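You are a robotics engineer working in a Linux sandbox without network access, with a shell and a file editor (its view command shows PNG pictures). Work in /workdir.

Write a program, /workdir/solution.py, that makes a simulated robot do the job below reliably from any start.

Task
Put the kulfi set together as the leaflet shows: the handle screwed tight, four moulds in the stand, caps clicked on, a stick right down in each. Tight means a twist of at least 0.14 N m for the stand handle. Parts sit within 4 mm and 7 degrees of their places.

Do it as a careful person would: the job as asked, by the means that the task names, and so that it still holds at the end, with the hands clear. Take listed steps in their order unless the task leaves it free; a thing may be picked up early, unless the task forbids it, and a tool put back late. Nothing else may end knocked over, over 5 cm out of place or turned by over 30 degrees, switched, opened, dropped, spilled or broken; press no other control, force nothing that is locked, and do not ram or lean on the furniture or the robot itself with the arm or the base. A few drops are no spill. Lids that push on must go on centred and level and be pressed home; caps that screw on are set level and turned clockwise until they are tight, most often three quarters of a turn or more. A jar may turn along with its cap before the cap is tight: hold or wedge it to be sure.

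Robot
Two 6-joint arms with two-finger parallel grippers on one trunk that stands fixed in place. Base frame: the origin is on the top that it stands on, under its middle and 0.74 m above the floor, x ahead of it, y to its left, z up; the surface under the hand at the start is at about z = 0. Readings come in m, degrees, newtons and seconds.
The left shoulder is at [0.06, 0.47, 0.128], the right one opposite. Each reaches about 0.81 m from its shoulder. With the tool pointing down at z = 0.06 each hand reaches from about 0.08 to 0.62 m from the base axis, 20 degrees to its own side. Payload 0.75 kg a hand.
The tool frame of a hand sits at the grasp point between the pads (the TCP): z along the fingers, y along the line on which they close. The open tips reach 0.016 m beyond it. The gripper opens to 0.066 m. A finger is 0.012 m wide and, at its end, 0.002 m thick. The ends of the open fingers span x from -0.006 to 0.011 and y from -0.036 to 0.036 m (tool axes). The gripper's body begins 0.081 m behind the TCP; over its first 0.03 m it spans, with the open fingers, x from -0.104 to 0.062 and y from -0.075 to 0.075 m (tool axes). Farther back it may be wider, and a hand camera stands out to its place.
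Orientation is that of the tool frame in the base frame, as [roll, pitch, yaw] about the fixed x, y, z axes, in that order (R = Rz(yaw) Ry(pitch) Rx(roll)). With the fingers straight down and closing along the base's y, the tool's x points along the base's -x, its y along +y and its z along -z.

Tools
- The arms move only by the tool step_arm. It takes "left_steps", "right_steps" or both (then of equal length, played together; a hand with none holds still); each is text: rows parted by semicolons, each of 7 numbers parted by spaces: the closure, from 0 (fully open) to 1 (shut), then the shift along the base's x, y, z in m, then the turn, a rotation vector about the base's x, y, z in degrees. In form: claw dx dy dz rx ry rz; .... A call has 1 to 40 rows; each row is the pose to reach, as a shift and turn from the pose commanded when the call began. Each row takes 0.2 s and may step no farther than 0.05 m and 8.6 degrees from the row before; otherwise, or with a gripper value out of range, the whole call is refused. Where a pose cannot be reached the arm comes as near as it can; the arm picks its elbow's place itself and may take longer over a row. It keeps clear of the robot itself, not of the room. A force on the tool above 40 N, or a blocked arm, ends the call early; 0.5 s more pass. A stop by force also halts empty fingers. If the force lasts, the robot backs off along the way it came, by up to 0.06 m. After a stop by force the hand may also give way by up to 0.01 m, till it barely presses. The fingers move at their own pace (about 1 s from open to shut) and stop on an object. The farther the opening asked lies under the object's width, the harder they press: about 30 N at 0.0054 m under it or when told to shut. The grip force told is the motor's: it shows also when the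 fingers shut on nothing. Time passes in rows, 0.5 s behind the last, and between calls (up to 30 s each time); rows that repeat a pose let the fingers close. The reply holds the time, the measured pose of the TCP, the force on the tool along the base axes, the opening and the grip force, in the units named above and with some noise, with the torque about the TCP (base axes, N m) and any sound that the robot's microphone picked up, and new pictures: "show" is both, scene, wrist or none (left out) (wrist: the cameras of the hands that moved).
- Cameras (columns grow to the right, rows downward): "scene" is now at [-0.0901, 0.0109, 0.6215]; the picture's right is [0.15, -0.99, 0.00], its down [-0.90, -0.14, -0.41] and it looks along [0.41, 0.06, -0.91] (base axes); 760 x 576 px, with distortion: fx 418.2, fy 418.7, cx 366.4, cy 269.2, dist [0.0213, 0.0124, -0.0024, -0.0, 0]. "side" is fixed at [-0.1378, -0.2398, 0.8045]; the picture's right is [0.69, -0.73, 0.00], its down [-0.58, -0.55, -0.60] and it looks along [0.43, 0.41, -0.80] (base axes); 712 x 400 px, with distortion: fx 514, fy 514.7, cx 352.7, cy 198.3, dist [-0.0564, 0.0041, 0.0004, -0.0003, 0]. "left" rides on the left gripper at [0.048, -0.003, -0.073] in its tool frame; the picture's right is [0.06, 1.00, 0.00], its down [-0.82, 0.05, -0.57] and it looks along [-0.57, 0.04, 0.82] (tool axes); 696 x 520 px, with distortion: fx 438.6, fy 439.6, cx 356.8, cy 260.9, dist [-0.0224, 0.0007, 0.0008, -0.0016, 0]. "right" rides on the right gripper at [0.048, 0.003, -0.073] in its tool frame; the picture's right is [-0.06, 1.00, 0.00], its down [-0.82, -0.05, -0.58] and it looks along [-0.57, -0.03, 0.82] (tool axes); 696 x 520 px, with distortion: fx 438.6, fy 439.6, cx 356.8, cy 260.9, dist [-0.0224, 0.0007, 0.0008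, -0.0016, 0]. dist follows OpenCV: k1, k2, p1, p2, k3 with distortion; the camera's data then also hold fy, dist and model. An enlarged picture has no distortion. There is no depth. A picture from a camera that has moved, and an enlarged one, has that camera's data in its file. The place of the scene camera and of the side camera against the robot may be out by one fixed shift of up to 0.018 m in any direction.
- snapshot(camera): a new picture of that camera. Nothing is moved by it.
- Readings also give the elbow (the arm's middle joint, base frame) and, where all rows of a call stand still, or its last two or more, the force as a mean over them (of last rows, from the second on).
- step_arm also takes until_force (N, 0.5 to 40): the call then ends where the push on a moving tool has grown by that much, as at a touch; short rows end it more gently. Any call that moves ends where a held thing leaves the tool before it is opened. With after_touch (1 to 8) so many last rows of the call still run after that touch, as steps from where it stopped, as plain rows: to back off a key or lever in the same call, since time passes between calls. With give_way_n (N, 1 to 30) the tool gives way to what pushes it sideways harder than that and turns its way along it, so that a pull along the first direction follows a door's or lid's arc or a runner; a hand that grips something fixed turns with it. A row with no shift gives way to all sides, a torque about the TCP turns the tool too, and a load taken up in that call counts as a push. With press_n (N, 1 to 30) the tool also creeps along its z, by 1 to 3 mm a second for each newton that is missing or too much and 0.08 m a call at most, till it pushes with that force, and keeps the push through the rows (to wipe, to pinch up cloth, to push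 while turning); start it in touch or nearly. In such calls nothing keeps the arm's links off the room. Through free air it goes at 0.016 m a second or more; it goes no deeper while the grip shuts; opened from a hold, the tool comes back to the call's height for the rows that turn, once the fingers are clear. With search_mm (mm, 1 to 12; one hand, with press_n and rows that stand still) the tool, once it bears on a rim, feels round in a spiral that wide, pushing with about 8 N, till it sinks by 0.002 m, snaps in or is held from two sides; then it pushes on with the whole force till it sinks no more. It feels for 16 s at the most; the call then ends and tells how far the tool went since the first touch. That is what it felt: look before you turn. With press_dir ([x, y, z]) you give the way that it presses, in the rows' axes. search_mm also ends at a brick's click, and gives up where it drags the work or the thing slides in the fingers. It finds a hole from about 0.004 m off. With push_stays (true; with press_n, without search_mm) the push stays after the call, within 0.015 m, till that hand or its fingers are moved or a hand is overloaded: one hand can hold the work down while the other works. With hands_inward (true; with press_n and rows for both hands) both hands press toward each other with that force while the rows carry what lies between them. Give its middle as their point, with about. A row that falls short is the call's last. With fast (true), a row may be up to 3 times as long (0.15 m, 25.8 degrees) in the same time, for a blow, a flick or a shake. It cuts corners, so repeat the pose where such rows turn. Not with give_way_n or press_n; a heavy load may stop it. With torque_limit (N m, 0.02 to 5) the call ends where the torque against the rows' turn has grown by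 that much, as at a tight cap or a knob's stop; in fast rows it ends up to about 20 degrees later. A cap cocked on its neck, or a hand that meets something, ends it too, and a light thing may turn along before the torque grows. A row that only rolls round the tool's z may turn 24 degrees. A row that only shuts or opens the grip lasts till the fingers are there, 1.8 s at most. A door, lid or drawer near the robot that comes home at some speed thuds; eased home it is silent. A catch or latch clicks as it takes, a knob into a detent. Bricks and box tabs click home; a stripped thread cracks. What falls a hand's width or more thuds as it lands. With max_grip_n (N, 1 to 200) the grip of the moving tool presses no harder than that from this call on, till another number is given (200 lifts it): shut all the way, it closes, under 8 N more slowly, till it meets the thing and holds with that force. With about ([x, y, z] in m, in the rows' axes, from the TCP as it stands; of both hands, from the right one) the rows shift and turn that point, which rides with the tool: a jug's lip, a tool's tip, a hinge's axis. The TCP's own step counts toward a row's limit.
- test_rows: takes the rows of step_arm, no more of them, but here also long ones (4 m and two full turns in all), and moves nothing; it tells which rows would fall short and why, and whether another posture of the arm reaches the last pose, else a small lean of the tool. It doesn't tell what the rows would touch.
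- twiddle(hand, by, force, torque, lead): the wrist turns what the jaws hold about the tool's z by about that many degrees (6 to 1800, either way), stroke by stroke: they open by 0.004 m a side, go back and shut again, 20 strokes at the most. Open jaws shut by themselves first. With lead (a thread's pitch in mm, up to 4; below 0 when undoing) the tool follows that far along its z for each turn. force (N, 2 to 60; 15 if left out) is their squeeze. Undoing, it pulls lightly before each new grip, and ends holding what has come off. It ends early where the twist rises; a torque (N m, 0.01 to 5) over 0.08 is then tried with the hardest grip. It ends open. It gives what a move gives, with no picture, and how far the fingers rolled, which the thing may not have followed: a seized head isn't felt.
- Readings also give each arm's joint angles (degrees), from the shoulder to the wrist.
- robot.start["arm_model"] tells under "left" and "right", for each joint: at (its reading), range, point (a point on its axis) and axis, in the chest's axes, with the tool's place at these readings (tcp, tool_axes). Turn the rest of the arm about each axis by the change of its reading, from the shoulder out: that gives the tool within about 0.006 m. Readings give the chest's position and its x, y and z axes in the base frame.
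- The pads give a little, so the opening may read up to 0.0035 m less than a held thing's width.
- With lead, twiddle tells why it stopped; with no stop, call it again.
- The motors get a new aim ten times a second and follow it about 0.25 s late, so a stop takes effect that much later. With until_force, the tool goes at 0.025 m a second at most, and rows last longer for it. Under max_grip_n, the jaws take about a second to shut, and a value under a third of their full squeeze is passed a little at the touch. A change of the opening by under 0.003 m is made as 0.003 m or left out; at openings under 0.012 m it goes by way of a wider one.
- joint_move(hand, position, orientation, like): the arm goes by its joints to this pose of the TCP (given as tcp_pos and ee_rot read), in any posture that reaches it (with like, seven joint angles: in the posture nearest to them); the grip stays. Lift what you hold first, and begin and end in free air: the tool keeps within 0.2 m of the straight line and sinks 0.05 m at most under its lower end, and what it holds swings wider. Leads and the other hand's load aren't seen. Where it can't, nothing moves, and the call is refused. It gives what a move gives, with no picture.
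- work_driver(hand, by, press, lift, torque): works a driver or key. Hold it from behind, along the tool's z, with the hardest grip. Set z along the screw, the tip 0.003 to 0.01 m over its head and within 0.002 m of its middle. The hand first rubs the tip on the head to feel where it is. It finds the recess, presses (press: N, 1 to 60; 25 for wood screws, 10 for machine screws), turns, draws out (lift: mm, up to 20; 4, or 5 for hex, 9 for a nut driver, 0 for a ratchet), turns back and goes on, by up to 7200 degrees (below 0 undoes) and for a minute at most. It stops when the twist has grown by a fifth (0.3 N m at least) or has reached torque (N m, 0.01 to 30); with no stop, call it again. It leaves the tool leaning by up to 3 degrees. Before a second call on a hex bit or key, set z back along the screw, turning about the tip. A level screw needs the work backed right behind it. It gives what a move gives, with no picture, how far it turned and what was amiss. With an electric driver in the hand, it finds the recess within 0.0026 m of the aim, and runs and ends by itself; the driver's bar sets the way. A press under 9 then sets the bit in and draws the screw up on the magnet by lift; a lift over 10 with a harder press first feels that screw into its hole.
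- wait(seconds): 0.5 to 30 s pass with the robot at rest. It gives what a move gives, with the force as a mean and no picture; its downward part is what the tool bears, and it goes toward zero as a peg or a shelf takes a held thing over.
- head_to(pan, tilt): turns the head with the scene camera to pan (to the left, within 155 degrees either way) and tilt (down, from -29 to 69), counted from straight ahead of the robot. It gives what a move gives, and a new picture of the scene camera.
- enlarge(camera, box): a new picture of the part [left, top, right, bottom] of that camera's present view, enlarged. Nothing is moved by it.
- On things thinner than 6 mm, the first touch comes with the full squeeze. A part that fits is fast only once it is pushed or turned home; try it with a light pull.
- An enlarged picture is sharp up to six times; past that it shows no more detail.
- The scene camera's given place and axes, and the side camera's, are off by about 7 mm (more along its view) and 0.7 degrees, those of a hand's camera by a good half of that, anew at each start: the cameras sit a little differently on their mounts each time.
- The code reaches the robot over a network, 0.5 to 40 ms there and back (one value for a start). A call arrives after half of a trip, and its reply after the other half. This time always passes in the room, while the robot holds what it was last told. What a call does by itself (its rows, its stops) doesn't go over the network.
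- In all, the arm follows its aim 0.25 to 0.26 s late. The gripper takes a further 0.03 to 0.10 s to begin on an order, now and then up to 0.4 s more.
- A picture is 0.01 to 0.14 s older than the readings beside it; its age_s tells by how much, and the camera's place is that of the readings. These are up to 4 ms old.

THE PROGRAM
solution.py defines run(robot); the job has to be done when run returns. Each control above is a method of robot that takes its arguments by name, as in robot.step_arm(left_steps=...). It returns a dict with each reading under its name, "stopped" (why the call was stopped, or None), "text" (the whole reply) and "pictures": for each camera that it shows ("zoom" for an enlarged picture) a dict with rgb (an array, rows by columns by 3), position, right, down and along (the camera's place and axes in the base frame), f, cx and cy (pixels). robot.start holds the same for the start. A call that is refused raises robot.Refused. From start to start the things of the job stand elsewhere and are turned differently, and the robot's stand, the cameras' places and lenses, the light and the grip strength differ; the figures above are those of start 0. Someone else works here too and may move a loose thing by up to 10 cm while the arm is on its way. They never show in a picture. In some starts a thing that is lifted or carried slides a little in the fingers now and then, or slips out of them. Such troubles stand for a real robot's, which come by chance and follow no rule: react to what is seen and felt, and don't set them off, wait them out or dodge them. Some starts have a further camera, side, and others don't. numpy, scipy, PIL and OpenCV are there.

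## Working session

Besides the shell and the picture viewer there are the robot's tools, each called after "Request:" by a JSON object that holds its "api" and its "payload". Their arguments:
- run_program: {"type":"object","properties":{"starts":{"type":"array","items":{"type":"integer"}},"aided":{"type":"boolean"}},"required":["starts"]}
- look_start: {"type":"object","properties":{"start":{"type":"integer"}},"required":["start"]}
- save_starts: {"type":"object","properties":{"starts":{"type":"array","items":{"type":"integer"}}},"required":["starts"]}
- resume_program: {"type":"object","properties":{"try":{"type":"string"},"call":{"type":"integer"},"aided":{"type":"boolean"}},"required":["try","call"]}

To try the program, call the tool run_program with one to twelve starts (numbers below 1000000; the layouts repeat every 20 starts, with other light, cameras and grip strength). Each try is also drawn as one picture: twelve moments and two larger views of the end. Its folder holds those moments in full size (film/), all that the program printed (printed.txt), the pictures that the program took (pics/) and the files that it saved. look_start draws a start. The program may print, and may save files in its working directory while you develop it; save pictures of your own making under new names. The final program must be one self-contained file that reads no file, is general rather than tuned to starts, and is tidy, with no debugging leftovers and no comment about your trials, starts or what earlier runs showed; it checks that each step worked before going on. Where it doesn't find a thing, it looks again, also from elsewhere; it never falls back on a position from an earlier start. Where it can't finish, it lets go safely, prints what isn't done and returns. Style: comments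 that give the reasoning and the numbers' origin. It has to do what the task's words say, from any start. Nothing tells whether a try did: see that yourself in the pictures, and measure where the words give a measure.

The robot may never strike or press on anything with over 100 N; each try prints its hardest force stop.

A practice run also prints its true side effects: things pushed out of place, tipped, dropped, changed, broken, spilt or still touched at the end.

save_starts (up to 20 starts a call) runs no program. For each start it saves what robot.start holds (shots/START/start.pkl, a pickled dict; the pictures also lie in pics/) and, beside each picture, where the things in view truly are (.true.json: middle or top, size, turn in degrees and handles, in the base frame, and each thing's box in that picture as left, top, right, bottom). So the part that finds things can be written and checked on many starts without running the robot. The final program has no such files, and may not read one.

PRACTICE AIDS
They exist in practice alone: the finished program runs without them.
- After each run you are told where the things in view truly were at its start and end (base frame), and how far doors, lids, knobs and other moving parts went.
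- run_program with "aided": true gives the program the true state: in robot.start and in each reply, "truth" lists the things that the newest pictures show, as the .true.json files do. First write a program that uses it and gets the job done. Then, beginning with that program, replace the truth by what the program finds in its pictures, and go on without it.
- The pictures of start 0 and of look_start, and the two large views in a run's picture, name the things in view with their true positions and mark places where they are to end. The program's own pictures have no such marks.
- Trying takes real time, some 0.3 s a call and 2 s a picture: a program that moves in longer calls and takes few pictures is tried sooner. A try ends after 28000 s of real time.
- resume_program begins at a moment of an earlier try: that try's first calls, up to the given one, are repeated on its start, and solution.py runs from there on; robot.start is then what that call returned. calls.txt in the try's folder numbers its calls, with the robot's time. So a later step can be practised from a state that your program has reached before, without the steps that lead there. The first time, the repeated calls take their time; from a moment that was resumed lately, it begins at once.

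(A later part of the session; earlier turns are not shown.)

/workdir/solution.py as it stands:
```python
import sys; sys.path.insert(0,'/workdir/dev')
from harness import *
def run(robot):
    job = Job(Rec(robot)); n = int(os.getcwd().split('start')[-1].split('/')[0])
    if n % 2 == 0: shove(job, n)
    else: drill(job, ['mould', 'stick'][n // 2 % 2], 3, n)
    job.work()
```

Request:
{"api": "run_program", "payload": {"starts": [260,262,264,268,263,267,271,269], "aided": true}}

```text
start 260: the program ran to its end; ended at 1243 s after 752 calls; force stops 0; side effects: none; picture: runs/031_start260/film.png
truly, at the start (base frame, m): kulfi stand middle [0.313, 0.115, 0.032], turned -74.0 degrees; kulfi mould middle [0.246, 0.375, 0.03], turned -90.0 degrees; kulfi stick middle [0.215, -0.18, 0.072], turned -90.0 degrees; kulfi mould middle [0.246, 0.295, 0.03], turned -90.0 degrees; kulfi stick middle [0.259, -0.182, 0.072], turned -90.0 degrees; kulfi mould middle [0.374, 0.375, 0.03], turned -90.0 degrees; kulfi stick middle [0.303, -0.18, 0.072], turned -90.0 degrees; kulfi mould middle [0.374, 0.295, 0.03], turned -90.0 degrees; kulfi stick middle [0.35, -0.18, 0.072], turned -90.0 degrees; mould cap middle [0.217, -0.045, 0.015], turned -90.0 degrees; mould cap middle [0.279, -0.1, 0.015], turned -90.0 degrees; mould cap middle [0.341, -0.045, 0.015], turned -90.0 degrees; mould cap middle [0.403, -0.1, 0.015], turned -90.0 degrees; stand handle middle [0.408, -0.18, 0.065], turned -90.0 degrees; mould tray middle [0.31, 0.335, 0.013], turned -90.0 degrees; cap tray middle [0.31, -0.115, 0.018], turned -90.0 degrees
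truly, at the end (base frame, m): kulfi stand middle [0.336, 0.129, 0.032], turned -122.0 degrees; kulfi mould middle [0.385, 0.142, 0.048], turned 148.0 degrees; kulfi stick middle [0.323, 0.178, 0.076], turned -56.0 degrees; kulfi mould middle [0.323, 0.178, 0.048], turned 148.0 degrees; kulfi stick middle [0.384, 0.142, 0.076], turned -98.0 degrees; kulfi mould middle [0.287, 0.118, 0.048], turned -121.0 degrees; kulfi stick middle [0.286, 0.117, 0.076], turned -163.0 degrees; kulfi mould middle [0.348, 0.079, 0.048], turned 74.0 degrees; kulfi stick middle [0.348, 0.078, 0.076], turned -81.0 degrees; mould cap middle [0.348, 0.079, 0.093], turned -161.0 degrees; mould cap middle [0.385, 0.142, 0.093], turned 168.0 degrees; mould cap middle [0.287, 0.118, 0.093], turned -12.0 degrees; mould cap middle [0.323, 0.178, 0.093], turned -170.0 degrees; stand handle middle [0.336, 0.129, 0.115], turned -121.0 degrees; mould tray middle [0.31, 0.335, 0.013], turned -90.0 degrees; roti cloth middle [0.156, 0.831, 0.013], its own corners [[0.08, 0.836, 0.001], [0.156, 0.878, 0.001], [0.282, 0.882, 0.001], [0.169, 0.78, 0.001]], 30% lying open
Looking again: the stand is not where it was.
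Looking again: the stand is not where it was.
Looking again: the stand is not where it was.

start 262: the program ran to its end; ended at 1212 s after 714 calls; force stops 0; side effects: none; picture: runs/031_start262/film.png
truly, at the start (base frame, m): kulfi stand middle [0.355, -0.046, 0.032], turned -87.0 degrees; kulfi mould middle [0.296, 0.225, 0.03], turned -90.0 degrees; kulfi stick middle [0.265, -0.33, 0.072], turned -90.0 degrees; kulfi mould middle [0.296, 0.145, 0.03], turned -90.0 degrees; kulfi stick middle [0.31, -0.332, 0.072], turned -90.0 degrees; kulfi mould middle [0.424, 0.225, 0.03], turned -90.0 degrees; kulfi stick middle [0.353, -0.33, 0.072], turned -90.0 degrees; kulfi mould middle [0.424, 0.145, 0.03], turned -90.0 degrees; kulfi stick middle [0.4, -0.33, 0.072], turned -90.0 degrees; mould cap middle [0.267, -0.195, 0.015], turned -90.0 degrees; mould cap middle [0.329, -0.25, 0.015], turned -90.0 degrees; mould cap middle [0.391, -0.195, 0.015], turned -90.0 degrees; mould cap middle [0.453, -0.25, 0.015], turned -90.0 degrees; stand handle middle [0.458, -0.33, 0.065], turned -90.0 degrees; mould tray middle [0.36, 0.185, 0.013], turned -90.0 degrees; cap tray middle [0.36, -0.265, 0.018], turned -90.0 degrees
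truly, at the end (base frame, m): kulfi stand middle [0.226, 0.0, 0.032], turned -78.0 degrees; kulfi mould middle [0.183, 0.027, 0.048], turned -161.0 degrees; kulfi stick middle [0.183, 0.027, 0.076], turned -139.0 degrees; kulfi mould middle [0.197, -0.042, 0.048], turned -87.0 degrees; kulfi stick middle [0.198, -0.043, 0.075], turned -56.0 degrees; kulfi mould middle [0.253, 0.044, 0.048], turned -167.0 degrees; kulfi stick middle [0.254, 0.044, 0.075], turned -28.0 degrees; kulfi mould middle [0.269, -0.028, 0.048], turned 70.0 degrees; kulfi stick middle [0.269, -0.029, 0.076], turned -17.0 degrees; mould cap middle [0.253, 0.044, 0.093], turned -56.0 degrees; mould cap middle [0.183, 0.027, 0.093], turned -30.0 degrees; mould cap middle [0.269, -0.028, 0.093], turned -66.0 degrees; mould cap middle [0.197, -0.042, 0.093], turned 4.0 degrees; stand handle middle [0.226, 0.0, 0.115], turned -127.0 degrees; roti cloth middle [0.206, 0.681, 0.013], its own corners [[0.13, 0.686, 0.001], [0.206, 0.728, 0.001], [0.332, 0.732, 0.001], [0.219, 0.631, 0.001]], 30% lying open; cap tray middle [0.358, -0.265, 0.018], turned -90.0 degrees
Looking again: the mould is not where it was.
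Looking again: the stand is not where it was.
Looking again: the stand is not where it was.

start 264: the program ran to its end; ended at 1285 s after 785 calls; force stops 0; side effects: none; picture: runs/031_start264/film.png
truly, at the start (base frame, m): kulfi stand middle [0.311, 0.063, 0.032], turned -169.0 degrees; kulfi mould middle [0.246, 0.325, 0.03], turned -90.0 degrees; kulfi stick middle [0.215, -0.23, 0.072], turned -90.0 degrees; kulfi mould middle [0.246, 0.245, 0.03], turned -90.0 degrees; kulfi stick middle [0.26, -0.232, 0.072], turned -90.0 degrees; kulfi mould middle [0.374, 0.325, 0.03], turned -90.0 degrees; kulfi stick middle [0.303, -0.23, 0.072], turned -90.0 degrees; kulfi mould middle [0.374, 0.245, 0.03], turned -90.0 degrees; kulfi stick middle [0.35, -0.23, 0.072], turned -90.0 degrees; mould cap middle [0.217, -0.095, 0.015], turned -90.0 degrees; mould cap middle [0.279, -0.15, 0.015], turned -90.0 degrees; mould cap middle [0.341, -0.095, 0.015], turned -90.0 degrees; mould cap middle [0.403, -0.15, 0.015], turned -90.0 degrees; stand handle middle [0.408, -0.23, 0.065], turned -90.0 degrees; cap tray middle [0.31, -0.165, 0.018], turned -90.0 degrees; kulfi leaflet middle [0.568, -0.016, 0.133], turned -92.0 degrees
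truly, at the end (base frame, m): kulfi stand middle [0.21, 0.037, 0.032], turned 95.0 degrees; kulfi mould middle [0.25, 0.005, 0.048], turned 94.0 degrees; kulfi stick middle [0.171, 0.071, 0.076], turned -122.0 degrees; kulfi mould middle [0.171, 0.07, 0.048], turned -164.0 degrees; kulfi stick middle [0.178, -0.002, 0.076], turned -87.0 degrees; kulfi mould middle [0.244, 0.075, 0.048], turned 118.0 degrees; kulfi stick middle [0.244, 0.075, 0.076], turned -65.0 degrees; kulfi mould middle [0.177, -0.002, 0.048], turned 45.0 degrees; kulfi stick middle [0.25, 0.004, 0.076], turned -66.0 degrees; mould cap middle [0.25, 0.005, 0.093], turned -138.0 degrees; mould cap middle [0.177, -0.002, 0.093], turned 33.0 degrees; mould cap middle [0.244, 0.075, 0.093], turned -82.0 degrees; mould cap middle [0.171, 0.07, 0.093], turned -47.0 degrees; stand handle middle [0.21, 0.037, 0.115], turned -95.0 degrees; mould tray middle [0.31, 0.285, 0.013], turned -90.0 degrees; roti cloth middle [0.156, 0.781, 0.013], its own corners [[0.08, 0.786, 0.001], [0.156, 0.828, 0.001], [0.282, 0.832, 0.001], [0.169, 0.731, 0.001]], 30% lying open
Looking again: the stand is not where it was.
Looking again: the mould is not where it was.
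Looking again: the cap is not where it was.

start 268: the program ran to its end; ended at 1306 s after 755 calls; force stops 0; side effects: none; picture: runs/031_start268/film.png
truly, at the start (base frame, m): kulfi stand middle [0.26, 0.037, 0.032], turned -90.0 degrees; kulfi mould middle [0.196, 0.275, 0.03], turned -90.0 degrees; kulfi stick middle [0.159, -0.29, 0.072], turned -85.0 degrees; kulfi mould middle [0.196, 0.195, 0.03], turned -90.0 degrees; kulfi stick middle [0.203, -0.289, 0.072], turned -85.0 degrees; kulfi mould middle [0.324, 0.275, 0.03], turned -90.0 degrees; kulfi stick middle [0.247, -0.283, 0.072], turned -85.0 degrees; kulfi mould middle [0.324, 0.195, 0.03], turned -90.0 degrees; kulfi stick middle [0.293, -0.28, 0.072], turned -85.0 degrees; mould cap middle [0.15, -0.156, 0.015], turned -85.0 degrees; mould cap middle [0.216, -0.206, 0.015], turned -85.0 degrees; mould cap middle [0.274, -0.146, 0.015], turned -85.0 degrees; mould cap middle [0.34, -0.196, 0.015], turned -85.0 degrees; stand handle middle [0.351, -0.275, 0.065], turned -85.0 degrees; kulfi leaflet middle [0.513, -0.124, 0.133], turned -91.0 degrees; cap tray middle [0.248, -0.218, 0.018], turned -85.0 degrees
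truly, at the end (base frame, m): kulfi stand middle [0.255, 0.009, 0.032], turned -115.0 degrees; kulfi mould middle [0.303, 0.026, 0.048], turned 144.0 degrees; kulfi stick middle [0.237, 0.057, 0.075], turned -131.0 degrees; kulfi mould middle [0.207, -0.008, 0.048], turned 138.0 degrees; kulfi stick middle [0.303, 0.026, 0.076], turned 54.0 degrees; kulfi mould middle [0.236, 0.057, 0.048], turned -115.0 degrees; kulfi stick middle [0.208, -0.009, 0.076], turned -118.0 degrees; kulfi mould middle [0.272, -0.039, 0.048], turned -165.0 degrees; kulfi stick middle [0.272, -0.039, 0.076], turned -94.0 degrees; mould cap middle [0.236, 0.057, 0.094], turned -14.0 degrees; mould cap middle [0.303, 0.026, 0.093], turned 88.0 degrees; mould cap middle [0.207, -0.008, 0.093], turned -171.0 degrees; mould cap middle [0.272, -0.039, 0.093], turned 71.0 degrees; stand handle middle [0.255, 0.009, 0.115], turned -44.0 degrees; roti cloth middle [0.106, 0.731, 0.013], its own corners [[0.03, 0.736, 0.001], [0.106, 0.778, 0.001], [0.232, 0.782, 0.001], [0.119, 0.68, 0.001]], 30% lying open; cap tray middle [0.248, -0.219, 0.018], turned -86.0 degrees
Looking again: the stand is not where it was.
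Looking again: the mould is not where it was.
Looking again: the stand is not where it was.

start 263: the program ran to its end; ended at 1626 s after 883 calls; force stops 0; side effects: none; picture: runs/031_start263/film.png
truly, at the start (base frame, m): kulfi stand middle [0.301, 0.069, 0.032], turned -103.0 degrees; kulfi mould middle [0.246, 0.325, 0.03], turned -90.0 degrees; kulfi stick middle [0.215, -0.23, 0.072], turned -90.0 degrees; kulfi mould middle [0.246, 0.245, 0.03], turned -90.0 degrees; kulfi stick middle [0.259, -0.232, 0.072], turned -90.0 degrees; kulfi mould middle [0.374, 0.325, 0.03], turned -90.0 degrees; kulfi stick middle [0.303, -0.23, 0.072], turned -90.0 degrees; kulfi mould middle [0.374, 0.245, 0.03], turned -90.0 degrees; kulfi stick middle [0.35, -0.23, 0.072], turned -90.0 degrees; mould cap middle [0.217, -0.095, 0.015], turned -90.0 degrees; mould cap middle [0.279, -0.15, 0.015], turned -90.0 degrees; mould cap middle [0.341, -0.095, 0.015], turned -90.0 degrees; mould cap middle [0.403, -0.15, 0.015], turned -90.0 degrees; stand handle middle [0.408, -0.23, 0.065], turned -90.0 degrees; cap tray middle [0.31, -0.165, 0.018], turned -90.0 degrees; mould tray middle [0.31, 0.285, 0.013], turned -90.0 degrees
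truly, at the end (base frame, m): kulfi stand middle [0.298, 0.078, 0.032], turned -133.0 degrees; kulfi mould middle [0.297, 0.128, 0.048], turned 156.0 degrees; kulfi stick middle [0.247, 0.076, 0.076], turned -178.0 degrees; kulfi mould middle [0.349, 0.08, 0.048], turned 147.0 degrees; kulfi stick middle [0.299, 0.027, 0.075], turned -94.0 degrees; kulfi mould middle [0.247, 0.077, 0.048], turned -103.0 degrees; kulfi stick middle [0.331, -0.022, 0.002], turned 108.0 degrees; kulfi mould middle [0.3, 0.028, 0.048], turned -52.0 degrees; kulfi stick middle [0.349, 0.079, 0.076], turned 171.0 degrees; mould cap middle [0.297, 0.128, 0.093], turned -145.0 degrees; mould cap middle [0.3, 0.028, 0.093], turned 29.0 degrees; mould cap middle [0.349, 0.08, 0.093], turned -173.0 degrees; mould cap middle [0.247, 0.077, 0.093], turned -36.0 degrees; stand handle middle [0.298, 0.078, 0.115], turned -163.0 degrees; mould tray middle [0.31, 0.285, 0.013], turned -90.0 degrees; roti cloth middle [0.156, 0.781, 0.013], its own corners [[0.08, 0.786, 0.001], [0.156, 0.828, 0.001], [0.282, 0.832, 0.001], [0.169, 0.73, 0.001]], 30% lying open
Looking again: drill.
Looking again: drill.
Looking again: drill.
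Looking again: the stick sits askew.
Looking again: no hand can bring a stick to the stand.
Looking again: no hand can bring a stick to the stand.
Looking again: no hand can bring a stick to the stand.
Looking again: no hand can bring a stick to the stand.
Looking again: no hand can bring a stick to the stand.
Looking again: no hand can bring a stick to the stand.
Looking again: no hand can bring a stick to the stand.
Looking again: no hand can bring a stick to the stand.
Looking again: no hand can bring a stick to the stand.
Looking again: no hand can bring a stick to the stand.
Looking again: no hand can bring a stick to the stand.
Not done: 1 x stick

start 267: the program ran to its end; ended at 1327 s after 741 calls; force stops 0; side effects: none; picture: runs/031_start267/film.png
truly, at the start (base frame, m): kulfi stand middle [0.366, 0.058, 0.032], turned -100.0 degrees; kulfi mould middle [0.296, 0.325, 0.03], turned -90.0 degrees; kulfi stick middle [0.265, -0.23, 0.072], turned -90.0 degrees; kulfi mould middle [0.296, 0.245, 0.03], turned -90.0 degrees; kulfi stick middle [0.309, -0.232, 0.072], turned -90.0 degrees; kulfi mould middle [0.424, 0.325, 0.03], turned -90.0 degrees; kulfi stick middle [0.353, -0.23, 0.072], turned -90.0 degrees; kulfi mould middle [0.424, 0.245, 0.03], turned -90.0 degrees; kulfi stick middle [0.4, -0.23, 0.072], turned -90.0 degrees; mould cap middle [0.267, -0.095, 0.015], turned -90.0 degrees; mould cap middle [0.329, -0.15, 0.015], turned -90.0 degrees; mould cap middle [0.391, -0.095, 0.015], turned -90.0 degrees; mould cap middle [0.453, -0.15, 0.015], turned -90.0 degrees; stand handle middle [0.458, -0.23, 0.065], turned -90.0 degrees; mould tray middle [0.36, 0.285, 0.013], turned -90.0 degrees; cap tray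 middle [0.36, -0.165, 0.018], turned -90.0 degrees
truly, at the end (base frame, m): kulfi stand middle [0.364, 0.061, 0.032], turned -113.0 degrees; kulfi mould middle [0.316, 0.042, 0.048], turned -102.0 degrees; kulfi stick middle [0.383, 0.012, 0.076], turned -104.0 degrees; kulfi mould middle [0.344, 0.109, 0.048], turned 157.0 degrees; kulfi stick middle [0.344, 0.109, 0.076], turned 43.0 degrees; kulfi mould middle [0.411, 0.081, 0.048], turned 146.0 degrees; kulfi stick middle [0.411, 0.082, 0.076], turned -168.0 degrees; kulfi mould middle [0.383, 0.013, 0.048], turned 7.0 degrees; kulfi stick middle [0.316, 0.043, 0.076], turned -153.0 degrees; mould cap middle [0.383, 0.013, 0.093], turned -131.0 degrees; mould cap middle [0.316, 0.042, 0.093], turned -2.0 degrees; mould cap middle [0.344, 0.109, 0.093], turned 167.0 degrees; mould cap middle [0.411, 0.081, 0.093], turned -163.0 degrees; stand handle middle [0.364, 0.061, 0.115], turned 167.0 degrees; mould tray middle [0.36, 0.285, 0.013], turned -90.0 degrees; roti cloth middle [0.206, 0.781, 0.013], its own corners [[0.13, 0.786, 0.001], [0.206, 0.828, 0.001], [0.332, 0.832, 0.001], [0.219, 0.73, 0.001]], 30% lying open
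Looking again: drill.
Looking again: drill.
Looking again: drill.

start 271: the program ran to its end; ended at 1176 s after 714 calls; force stops 0; side effects: none; picture: runs/031_start271/film.png
truly, at the start (base frame, m): kulfi stand middle [0.36, -0.056, 0.032], turned -90.0 degrees; kulfi mould middle [0.292, 0.217, 0.03], turned -95.0 degrees; kulfi stick middle [0.265, -0.33, 0.072], turned -90.0 degrees; kulfi mould middle [0.285, 0.137, 0.03], turned -95.0 degrees; kulfi stick middle [0.31, -0.332, 0.072], turned -90.0 degrees; kulfi mould middle [0.42, 0.206, 0.03], turned -95.0 degrees; kulfi stick middle [0.353, -0.33, 0.072], turned -90.0 degrees; kulfi mould middle [0.412, 0.126, 0.03], turned -95.0 degrees; kulfi stick middle [0.4, -0.33, 0.072], turned -90.0 degrees; mould cap middle [0.267, -0.195, 0.015], turned -90.0 degrees; mould cap middle [0.329, -0.25, 0.015], turned -90.0 degrees; mould cap middle [0.391, -0.195, 0.015], turned -90.0 degrees; mould cap middle [0.453, -0.25, 0.015], turned -90.0 degrees; stand handle middle [0.458, -0.33, 0.065], turned -90.0 degrees; mould tray middle [0.352, 0.171, 0.013], turned -95.0 degrees; kulfi leaflet middle [0.613, -0.099, 0.133], turned -91.0 degrees
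truly, at the end (base frame, m): kulfi stand middle [0.356, -0.054, 0.032], turned -120.0 degrees; kulfi mould middle [0.343, -0.005, 0.048], turned -110.0 degrees; kulfi stick middle [0.343, -0.005, 0.076], turned -29.0 degrees; kulfi mould middle [0.307, -0.067, 0.048], turned -131.0 degrees; kulfi stick middle [0.404, -0.041, 0.076], turned -109.0 degrees; kulfi mould middle [0.404, -0.04, 0.048], turned 171.0 degrees; kulfi stick middle [0.307, -0.067, 0.076], turned -170.0 degrees; kulfi mould middle [0.369, -0.103, 0.048], turned 11.0 degrees; kulfi stick middle [0.369, -0.104, 0.076], turned -72.0 degrees; mould cap middle [0.404, -0.04, 0.093], turned -101.0 degrees; mould cap middle [0.343, -0.005, 0.093], turned -71.0 degrees; mould cap middle [0.307, -0.067, 0.093], turned 158.0 degrees; mould cap middle [0.369, -0.103, 0.093], turned 53.0 degrees; stand handle middle [0.356, -0.054, 0.115], turned 40.0 degrees; roti cloth middle [0.206, 0.681, 0.013], its own corners [[0.13, 0.686, 0.001], [0.206, 0.728, 0.001], [0.332, 0.732, 0.001], [0.219, 0.631, 0.001]], 30% lying open; cap tray middle [0.366, -0.259, 0.018], turned -90.0 degrees
Looking again: drill.
Looking again: drill.
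Looking again: drill.
Looking again: the stick sits askew.

start 269: the program ran to its end; ended at 1256 s after 729 calls; force stops 0; side effects: none; picture: runs/031_start269/film.png
truly, at the start (base frame, m): kulfi stand middle [0.364, 0.1, 0.032], turned -88.0 degrees; kulfi mould middle [0.298, 0.374, 0.03], turned -102.0 degrees; kulfi stick middle [0.265, -0.18, 0.072], turned -90.0 degrees; kulfi mould middle [0.281, 0.296, 0.03], turned -102.0 degrees; kulfi stick middle [0.309, -0.182, 0.072], turned -90.0 degrees; kulfi mould middle [0.423, 0.348, 0.03], turned -102.0 degrees; kulfi stick middle [0.353, -0.18, 0.072], turned -90.0 degrees; kulfi mould middle [0.406, 0.269, 0.03], turned -102.0 degrees; kulfi stick middle [0.4, -0.18, 0.072], turned -90.0 degrees; mould cap middle [0.267, -0.045, 0.015], turned -90.0 degrees; mould cap middle [0.329, -0.1, 0.015], turned -90.0 degrees; mould cap middle [0.391, -0.045, 0.015], turned -90.0 degrees; mould cap middle [0.453, -0.1, 0.015], turned -90.0 degrees; stand handle middle [0.458, -0.18, 0.065], turned -90.0 degrees; cap tray middle [0.36, -0.115, 0.018], turned -90.0 degrees; kulfi leaflet middle [0.623, -0.002, 0.133], turned -91.0 degrees
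truly, at the end (base frame, m): kulfi stand middle [0.361, 0.101, 0.032], turned -101.0 degrees; kulfi mould middle [0.318, 0.073, 0.048], turned 160.0 degrees; kulfi stick middle [0.333, 0.144, 0.076], turned -1.0 degrees; kulfi mould middle [0.404, 0.129, 0.048], turned 138.0 degrees; kulfi stick middle [0.404, 0.129, 0.076], turned -133.0 degrees; kulfi mould middle [0.332, 0.144, 0.048], turned 169.0 degrees; kulfi stick middle [0.389, 0.058, 0.076], turned -84.0 degrees; kulfi mould middle [0.39, 0.059, 0.048], turned -5.0 degrees; kulfi stick middle [0.318, 0.073, 0.076], turned -154.0 degrees; mould cap middle [0.332, 0.144, 0.093], turned -132.0 degrees; mould cap middle [0.318, 0.073, 0.094], turned -42.0 degrees; mould cap middle [0.404, 0.129, 0.093], turned -128.0 degrees; mould cap middle [0.39, 0.059, 0.093], turned 43.0 degrees; stand handle middle [0.361, 0.101, 0.115], turned 99.0 degrees; mould tray middle [0.352, 0.322, 0.013], turned -102.0 degrees; roti cloth middle [0.206, 0.831, 0.013], its own corners [[0.13, 0.836, 0.001], [0.206, 0.878, 0.001], [0.332, 0.882, 0.001], [0.219, 0.78, 0.001]], 30% lying open
Looking again: drill.
Looking again: drill.
Looking again: drill.
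```

```bash
cd /workdir; ls; cat dev/lg.sh; cat dev/build.py; ls -d tries/* 2>/dev/null | tail -20
```

```text
dev
m.png
m0.png
m1.png
mont.py
pics
runs
shots
solution.py
solution_024.py
src
src_v1
src_v2
src_v3
src_v4
src_v5
start0
#!/bin/bash
# lg.sh run from to kindregex : condensed log
python3 - "$@" <<'P'
import sys,re
run,a,b=sys.argv[1],int(sys.argv[2]),int(sys.argv[3]); k=sys.argv[4] if len(sys.argv)>4 else 'xxx'
for l in open(f'/workdir/runs/{run}/log.txt'):
    n=int(l[1:].split()[0])
    if not a<=n<=b or re.search(r'checkpoint|ranked|hinted|vs truth|\] down |calibration',l): continue
    if re.search(r'\] (seek|searched|rejected|seated)',l) and not (re.search(k,l) and re.search('stray|searched|rejected|seek.* [0-3] ',l)): continue
    if '] truth' in l:
        l=l.split('truth')[0]+'truth '+' '.join(m.replace(' ','') for m in re.findall(r"\('(?:%s)', .*?\)"%k,l))+'\n'
    print(l[:230].rstrip())
P
import glob, re, sys
def source(): return ''.join(open(f).read() for f in sorted(glob.glob('/workdir/src/p*.py')))
def clean():
    return ''.join(l for l in source().splitlines(True) if not re.match(r'\s*(note|compare|checkpoint|tell_truth)\(', l))
if __name__ == '__main__':
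    s = clean(); compile(s, 'solution.py', 'exec'); open('/workdir/solution.py', 'w').write(s)
    print(len(s.splitlines()), 'lines; long:', [i + 1 for i, l in enumerate(s.splitlines()) if len(l) > 120])
```

```bash
cd /workdir; ls runs | tail -30; bash dev/lg.sh 031_start263 400 1200 stick | head -150
```

```text
025_start139
025_start145
025_start147
026_start240
026_start241
026_start242
026_start243
026_start244
026_start245
026_start246
026_start247
027_start137
027_start139
027_start250
027_start251
027_start252
027_start253
027_start255
027_start257
028_start8
029_start255
030_start255
031_start260
031_start262
031_start263
031_start264
031_start267
031_start268
031_start269
031_start271
[400 679s] sight cap 0.75 [ 0.3  0.9 -0.5]mm [ 0.2 -0.4  0. ]deg
[400 679s] placed [-0.   0.1  1.5]mm [  -0.5   -0.1 -170.3]deg
[405 696s] sight cap 0.8 [-2.1 -1.   0.9]mm [-0.2  0.1  0. ]deg
[407 698s] sight cap 0.78 [-0.   0.1  0.2]mm [ 0.1  0.  -0.1]deg
[410 702s] press 12 [-1.2 -1.1  0.3]mm [-0.   0.3 -0.2]deg None [] [1.1, -4.5, 11.6]
[411 703s] press 16 [-1.5 -0.9  0.1]mm [-0.3  0.5  0. ]deg None [] [0.0, -3.4, 14.2]
[412 704s] press 20 [-1.3 -0.4  0.1]mm [-0.2  0.5  0.1]deg None [] [0.3, -0.2, 16.8]
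[413 705s] press 24 [-1.9 -0.1 -0.9]mm [-0.3  0.8  0.2]deg None ['heard: snap'] [-0.1, -3.9, 20.7]
[415 708s] PLAN cap 2.4 (220.3,-94.4,4.0) z(-1.0,0.3,1.00) left 20 2
[418 715s] sight cap 0.77 [-0.8 -0.2 -0.8]mm [0.4 0.9 0. ]deg
[420 717s] sight cap 0.74 [0.  0.3 0. ]mm [0.1 0.1 0.1]deg
[425 723s] gripped cap 0.046 [0.7 0.8 0.2]mm [ 0.1 -0.   0.3]deg
[427 725s] in hand cap 0.77 [-0.1  0.  -0.2]mm [ 0.1  0.  -0. ]deg 0.046
[429 732s] in hand cap 0.79 [ 0.2  0.  -0.2]mm [-0.1  0.1  0. ]deg 0.046
[430 732s] sight mould 0.79 [0.5 2.1 0.1]mm [ 0.4  0.  -0. ]deg
[436 740s] landed [-3.  -0.3  3.4]mm [ 0.2  0.5 -0.1]deg
[439 744s] sight cap 0.79 [ 3.1 -1.6 -1.7]mm [-0.3 -0.5  0. ]deg
[439 744s] placed [-0.1 -1.7  1.7]mm [-0.1 -0.5 79.5]deg
[442 748s] sight cap 0.78 [ 0.3 -0.3  1.9]mm [ 0.4 -0.   0. ]deg
[444 749s] sight cap 0.75 [ 0.2  0.1 -0.4]mm [-0.  -0.1  0. ]deg
[447 753s] press 12 [1.5 0.  0.5]mm [-0.1 -0.3 -0.1]deg None [] [4.0, -2.9, 12.8]
[448 754s] press 16 [1.7 0.3 0.3]mm [ 0.  -0.4 -0.2]deg None [] [2.3, -2.2, 14.6]
[449 755s] press 20 [1.6 0.8 0.3]mm [ 0.  -0.5 -0.1]deg None [] [0.4, -0.9, 18.2]
[450 756s] press 24 [ 1.8  1.6 -0.8]mm [ 0.3 -0.8 -0.3]deg None ['heard: snap'] [5.2, -3.3, 21.6]
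[452 759s] PLAN cap 3.2 (343.9,-94.2,4.9) z(-2.2,0.1,1.00) left 20 1
[455 768s] sight cap 0.76 [-0.2 -0.4 -0.9]mm [0.4 1.9 0.1]deg
[457 770s] sight cap 0.71 [-0.1  0.1  0. ]mm [ 0.   0.4 -0. ]deg
[461 775s] gripped cap 0.0466 [1.  0.1 1.2]mm [ 0.3 -0.1 -0.4]deg
[463 777s] in hand cap 0.77 [-0.3  0.1 -0.1]mm [-0. -0.  0.]deg 0.0466
[465 783s] in hand cap 0.77 [ 0.1  0.  -0.1]mm [ 0.  0. -0.]deg 0.0466
[466 783s] sight mould 0.8 [0.8 0.9 0.1]mm [ 0.4 -0.4 -0. ]deg
[470 788s] landed [-0.  -1.   1.5]mm [-0.1  0.1  0.2]deg
[473 793s] sight cap 0.8 [0.8 1.  0.2]mm [0.  0.2 0.1]deg
[473 793s] placed [ 0.8 -0.1  1.6]mm [-0.3  0.  50.6]deg
[476 798s] sight cap 0.79 [0.9 0.5 1.5]mm [ 0.2  0.  -0. ]deg
[478 799s] sight cap 0.81 [ 0.2 -0.1 -0.2]mm [ 0.1 -0.  -0. ]deg
[485 807s] press 12 [0.6 1.5 0.5]mm [0.  0.  0.5]deg None [] [5.7, -4.6, 10.4]
[486 808s] press 16 [0.1 1.6 0.1]mm [ 0.2 -0.3  0.2]deg None [] [2.1, -1.2, 13.9]
[487 809s] press 20 [-0.4  1.8 -0. ]mm [ 0.3 -0.3  0. ]deg None [] [-2.6, 0.9, 16.1]
[488 810s] press 24 [-1.2  1.9 -1.1]mm [ 0.6 -0.4 -0.2]deg None ['heard: snap'] [2.3, -2.5, 20.0]
[499 820s] PLAN stick 0.5 (354.0,-229.3,3.7) z(-0.4,-0.1,1.00) right 45 0
[502 841s] sight stick 0.81 [-1.2  0.9 -0.6]mm [0.2 0.3 0. ]deg
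[504 843s] sight stick 0.81 [-0.3  1.1 -0.2]mm [0.1 0.1 0. ]deg
[507 848s] gripped stick 0.0034 [-0.4 -0.7 -0.3]mm [0.3 0.  0. ]deg
[509 849s] in hand stick 0.82 [ 1.1 -1.3 -1.5]mm [ 0.4  0.9 -0.4]deg 0.0034
[509 849s] DROP stick (353.4,-227.9,48.6) z(-0.6,0.3,1.00)
[511 852s] TROUBLE drill
[512 852s] truth ('stick',[214,-230,72],0,-90.0) ('stick',[259,-230,72],0,-90.0) ('stick',[302,-230,72],2,-90.0) ('stick',[350,-230,72],0,-84.0)
[522 860s] PLAN stick 0.5 (354.2,-228.8,3.7) z(-0.4,-0.1,1.00) right 45 0
[525 879s] sight stick 0.82 [-1.2  0.4 -0.4]mm [0.1 0.2 0. ]deg
[527 881s] sight stick 0.81 [-0.3  1.5  0. ]mm [0.3 0.1 0. ]deg
[534 889s] gripped stick 0.0036 [-0.3 -0.1  0.8]mm [0.4 0.4 0.2]deg
[536 891s] in hand stick 0.83 [-0.2 -0.7  0.2]mm [ 0.2  0.  -0.2]deg 0.0036
[537 892s] DROP stick (353.8,-224.7,102.8) z(0.1,-0.7,1.00)
[539 895s] TROUBLE drill
[540 895s] truth ('stick',[214,-230,72],0,-90.0) ('stick',[259,-230,72],0,-90.0) ('stick',[302,-230,72],2,-90.0) ('stick',[372,-337,9],95,21.0)
[549 902s] seek stick (366.9,-288.1,2.0) z(-24.1,-16.6,0.86) None stray
[556 921s] examined stick 0.8 (366.9,-288.1,2.0) z(-24.1,-16.6,0.86) (355.3,-272.8,15.4) z(17.1,-54.3,-0.11) [ 0.3755 -0.3368  0.0082]
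[557 921s] truth ('stick',[214,-230,72],0,-90.0) ('stick',[259,-230,72],0,-90.0) ('stick',[302,-230,72],2,-90.0) ('stick',[372,-337,9],95,21.0)
[557 921s] PLAN stick 0.5 (305.1,-227.4,3.9) z(-0.5,-0.7,1.00) right 45 0
[560 940s] sight stick 0.81 [ 2.   1.2 -0.4]mm [ 0.3 -0.9 -0.2]deg
[562 942s] sight stick 0.81 [ 0.1 -0.2 -0. ]mm [ 0.1 -0.2 -0. ]deg
[565 946s] gripped stick 0.0034 [-0.7 -0.3 -1.9]mm [-0.2  0.9 -0.4]deg
[567 948s] in hand stick 0.83 [-0.  -0.8 -0. ]mm [ 0.3  0.2 -0.3]deg 0.0034
[568 950s] DROP stick (268.7,-87.8,147.7) z(-0.5,0.2,1.00)
[570 954s] TROUBLE drill
[571 954s] truth ('stick',[213,-230,72],0,-90.0) ('stick',[258,-230,72],0,-90.0) ('stick',[331,-22,2],90,108.0) ('stick',[371,-337,9],95,21.0)
[580 961s] seek stick (355.1,-272.6,15.2) z(17.8,-54.1,-0.10) None stray
[580 961s] seek stick (244.3,-53.0,1.8) z(41.3,22.4,0.57) None stray
[587 984s] examined stick 0.79 (355.1,-272.6,15.2) z(17.8,-54.1,-0.10) (354.1,-273.3,14.7) z(17.5,-54.3,-0.10) [ 0.3747 -0.3372  0.0079]
[588 984s] truth ('stick',[213,-230,72],0,-90.0) ('stick',[258,-230,72],0,-90.0) ('stick',[331,-22,2],90,108.0) ('stick',[371,-337,9],95,21.0)
[594 1000s] examined stick 0.83 (244.3,-53.0,1.8) z(41.3,22.4,0.57) (270.5,-43.0,0.4) z(54.3,18.4,0.00) [ 0.3344 -0.0214  0.0007]
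[595 1000s] truth ('stick',[213,-230,72],0,-90.0) ('stick',[258,-230,72],0,-90.0) ('stick',[331,-22,2],90,108.0) ('stick',[371,-337,9],95,21.0)
[595 1000s] PLAN stick 0.6 (260.0,-227.8,4.8) z(0.4,-0.5,1.00) right 45 0
[598 1019s] sight stick 0.81 [ 0.7 -0.2 -1.3]mm [ 0.2 -0.2 -0.1]deg
[600 1021s] sight stick 0.82 [-0.6  2.4 -0.9]mm [-0.2 -0.   0. ]deg
[603 1025s] gripped stick 0.0036 [-1.7 -0.1 -0.8]mm [0.2 0.3 0.2]deg
[605 1026s] in hand stick 0.83 [ 0.9 -1.5 -1.6]mm [ 0.4  0.9 -0.4]deg 0.0036
[607 1030s] in hand stick 0.82 [ 1.3  0.4 -1.3]mm [-0.1  0.8  0.1]deg 0.0036
[608 1030s] cap by head 0.81 [-0.6 -0.6  0. ]mm [-0.  -0.2  0. ]deg
[608 1030s] stick by head 0.83 [0.1 0.2 0.1]mm [ 1.   0.2 -0. ]deg
[623 1050s] landed [-1.8 -3.6 -0.3]mm [-1.3 -0.2  0.7]deg
[626 1053s] sight stick 0.73 [-1.8 12.  -0.2]mm [-0.2  2.5 -0.8]deg
[626 1053s] placed [-3.2  5.5 -0.5]mm [-1.6  2.3 -3.8]deg
[626 1053s] TROUBLE the stick sits askew
[627 1053s] truth ('stick',[213,-230,72],0,-90.0) ('stick',[299,27,75],4,-94.0) ('stick',[331,-22,2],90,108.0) ('stick',[371,-337,9],95,21.0)
[635 1060s] seek stick (270.9,-42.6,0.7) z(54.3,18.2,0.00) None stray
[635 1060s] seek stick (354.8,-272.7,15.1) z(17.9,-54.1,-0.10) None stray
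[635 1060s] seek stick (303.4,27.7,8.6) z(-0.1,1.6,1.00) 0
[642 1080s] examined stick 0.82 (270.9,-42.6,0.7) z(54.3,18.2,0.00) (270.0,-43.0,1.3) z(54.3,18.2,-0.00) [ 0.334  -0.0216  0.0012]
[643 1080s] truth ('stick',[213,-230,72],0,-90.0) ('stick',[299,27,75],4,-94.0) ('stick',[331,-22,2],90,108.0) ('stick',[371,-337,9],95,21.0)
[649 1095s] examined stick 0.8 (354.8,-272.7,15.1) z(17.9,-54.1,-0.10) (354.1,-272.7,14.9) z(17.5,-54.2,-0.10) [ 0.3747 -0.3366  0.0079]
[650 1095s] truth ('stick',[213,-230,72],0,-90.0) ('stick',[299,27,75],4,-94.0) ('stick',[331,-22,2],90,108.0) ('stick',[371,-337,9],95,21.0)
[650 1095s] PLAN stick 1.0 (217.0,-229.4,3.8) z(-0.3,0.1,1.00) right 45 3
[653 1112s] sight stick 0.82 [-0.7  0.4 -0.6]mm [0.1 0.1 0. ]deg
[655 1114s] sight stick 0.81 [-0.7  0.7 -0.1]mm [0.  0.1 0. ]deg
[658 1118s] gripped stick 0.0036 [-1.3 -0.4 -0. ]mm [ 0.1  0.2 -0.1]deg
[660 1120s] in hand stick 0.83 [ 0.6 -0.6 -0.6]mm [ 0.1  0.4 -0.1]deg 0.0036
[662 1126s] in hand stick 0.83 [0.6 0.5 0.1]mm [-0.2  0.2  0.2]deg 0.0036
[663 1126s] cap by head 0.81 [-1.6 -0.8  0. ]mm [ 0.1 -0.1  0. ]deg
[663 1126s] stick by head 0.77 [-1.6 -0.2 -0.1]mm [-0.3  0.5  0. ]deg
[676 1144s] landed [-0.3 -0.9  0.2]mm [ 0.1  0.4 -0.3]deg
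[679 1148s] sight stick 0.78 [ 1.1 -0.1  0.8]mm [-0.6 -0.1 -0.1]deg
[679 1148s] placed [-0.1 -0.9  0.9]mm [  0.9   0.6 -83.7]deg
[679 1148s] PLAN stick 10.1 (354.1,-272.7,14.9) z(17.5,-54.2,-0.10) right 65 1
[682 1160s] sight stick 0.8 [-2.4 -2.1 -0.2]mm [0.1 0.  1.1]deg
[684 1161s] sight stick 0.78 [ 1.3  0.6 -0.2]mm [-0.1 -0.  -0.6]deg
[690 1168s] gripped stick 0.0036 [2.3 0.5 1.9]mm [-0.  -0.5  0. ]deg
[692 1170s] in hand stick 0.85 [-0.7 -0.4  3.5]mm [ 0.  -1.3 -0. ]deg 0.0036
[694 1178s] in hand stick 0.82 [-0.4  0.7  0.6]mm [-0.1 -0.5  0.3]deg 0.0036
[695 1178s] cap by head 0.81 [0.7 0.2 0. ]mm [-0.  -0.1 -0. ]deg
[695 1178s] stick by head 0.84 [ 0.1 -2.1 -0.2]mm [-0.1 -0.   0. ]deg
[707 1195s] landed [-0.2 -1.   0.1]mm [-0.5 -0.4  0.1]deg
[710 1198s] sight stick 0.8 [0.1 1.9 0.3]mm [-0.3 -0.4  0.1]deg
[710 1198s] placed [ 0.6 -0.3  0.3]mm [-0.7 -0.2 56.8]deg
[710 1198s] PLAN stick inf (270.0,-43.0,1.3) z(54.3,18.2,-0.00) left 45 2
[710 1198s] TROUBLE no hand can bring a stick to the stand
[711 1198s] truth ('stick',[247,76,76],1,-178.0) ('stick',[299,27,75],4,-94.0) ('stick',[331,-22,2],90,108.0) ('stick',[349,79,76],2,171.0)
[719 1218s] seek stick (270.5,-42.7,1.5) z(54.3,18.2,-0.00) None stray
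[726 1237s] examined stick 0.79 (270.5,-42.7,1.5) z(54.3,18.2,-0.00) (398.3,-0.1,0.7) z(-54.3,-18.4,-0.01) [ 0.3343 -0.0217 -0.    ]
[727 1237s] truth ('stick',[247,76,76],1,-178.0) ('stick',[299,27,75],4,-94.0) ('stick',[331,-22,2],90,108.0) ('stick',[349,79,76],2,171.0)
[727 1237s] PLAN stick inf (398.3,-0.1,0.7) z(-54.3,-18.4,-0.01) left 45 2
[727 1237s] TROUBLE no hand can bring a stick to the stand
[728 1237s] truth ('stick',[247,76,76],1,-178.0) ('stick',[299,27,75],4,-94.0) ('stick',[331,-22,2],90,108.0) ('stick',[349,79,76],2,171.0)
[736 1261s] seek stick (399.7,0.4,-0.0) z(-54.3,-18.4,-0.01) None stray
[743 1277s] examined stick 0.8 (399.7,0.4,-0.0) z(-54.3,-18.4,-0.01) (398.2,0.0,1.7) z(-54.3,-18.4,-0.01) [ 0.3342 -0.0216  0.0008]
[744 1277s] truth ('stick',[247,76,76],1,-178.0) ('stick',[299,27,75],4,-94.0) ('stick',[331,-22,2],90,108.0) ('stick',[349,79,76],2,171.0)
[744 1277s] PLAN stick inf (398.2,0.0,1.7) z(-54.3,-18.4,-0.01) left 45 2
[744 1277s] TROUBLE no hand can bring a stick to the stand
[745 1277s] truth ('stick',[247,76,76],1,-178.0) ('stick',[299,27,75],4,-94.0) ('stick',[331,-22,2],90,108.0) ('stick',[349,79,76],2,171.0)
[753 1297s] seek stick (398.7,0.2,1.4) z(-54.3,-18.3,-0.01) None stray
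[760 1314s] examined stick 0.8 (398.7,0.2,1.4) z(-54.3,-18.3,-0.01) (398.2,0.1,0.4) z(-54.3,-18.4,-0.01) [ 0.3343 -0.0216 -0.    ]
[761 1314s] truth ('stick',[247,76,76],1,-178.0) ('stick',[299,27,75],4,-94.0) ('stick',[331,-22,2],90,108.0) ('stick',[349,79,76],2,171.0)
[761 1314s] PLAN stick inf (398.2,0.1,0.4) z(-54.3,-18.4,-0.01) left 45 2
[761 1314s] TROUBLE no hand can bring a stick to the stand
[762 1314s] truth ('stick',[247,76,76],1,-178.0) ('stick',[299,27,75],4,-94.0) ('stick',[331,-22,2],90,108.0) ('stick',[349,79,76],2,171.0)
[770 1336s] seek stick (399.0,0.2,0.5) z(-54.3,-18.3,-0.00) None stray
[777 1352s] examined stick 0.79 (399.0,0.2,0.5) z(-54.3,-18.3,-0.00) (398.4,-0.2,1.4) z(-54.3,-18.2,-0.02) [ 0.3344 -0.0216  0.0002]
[778 1352s] truth ('stick',[247,76,76],1,-178.0) ('stick',[299,27,75],4,-94.0) ('stick',[331,-22,2],90,108.0) ('stick',[349,79,76],2,171.0)
[778 1352s] PLAN stick inf (398.4,-0.2,1.4) z(-54.3,-18.2,-0.02) left 45 2
[778 1352s] TROUBLE no hand can bring a stick to the stand
[779 1352s] truth ('stick',[247,76,76],1,-178.0) ('stick',[299,27,75],4,-94.0) ('stick',[331,-22,2],90,108.0) ('stick',[349,79,76],2,171.0)
[787 1375s] seek stick (399.0,0.2,0.9) z(-54.3,-18.3,-0.01) None stray
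[794 1394s] examined stick 0.81 (399.0,0.2,0.9) z(-54.3,-18.3,-0.01) (270.4,-43.1,-0.1) z(54.3,18.4,0.01) [ 0.3343 -0.0215  0.0006]
[795 1394s] truth ('stick',[247,76,76],1,-178.0) ('stick',[299,27,75],4,-94.0) ('stick',[331,-22,2],90,108.0) ('stick',[349,79,76],2,171.0)
[795 1394s] PLAN stick inf (270.4,-43.1,-0.1) z(54.3,18.4,0.01) left 45 2
[795 1394s] TROUBLE no hand can bring a stick to the stand
[796 1394s] truth ('stick',[247,76,76],1,-178.0) ('stick',[299,27,75],4,-94.0) ('stick',[331,-22,2],90,108.0) ('stick',[349,79,76],2,171.0)
[804 1417s] seek stick (271.5,-42.7,-0.3) z(54.3,18.3,0.01) None stray
[811 1437s] examined stick 0.82 (271.5,-42.7,-0.3) z(54.3,18.3,0.01) (270.3,-42.9,1.1) z(54.3,18.3,-0.01) [ 0.3342 -0.0214  0.0007]
```

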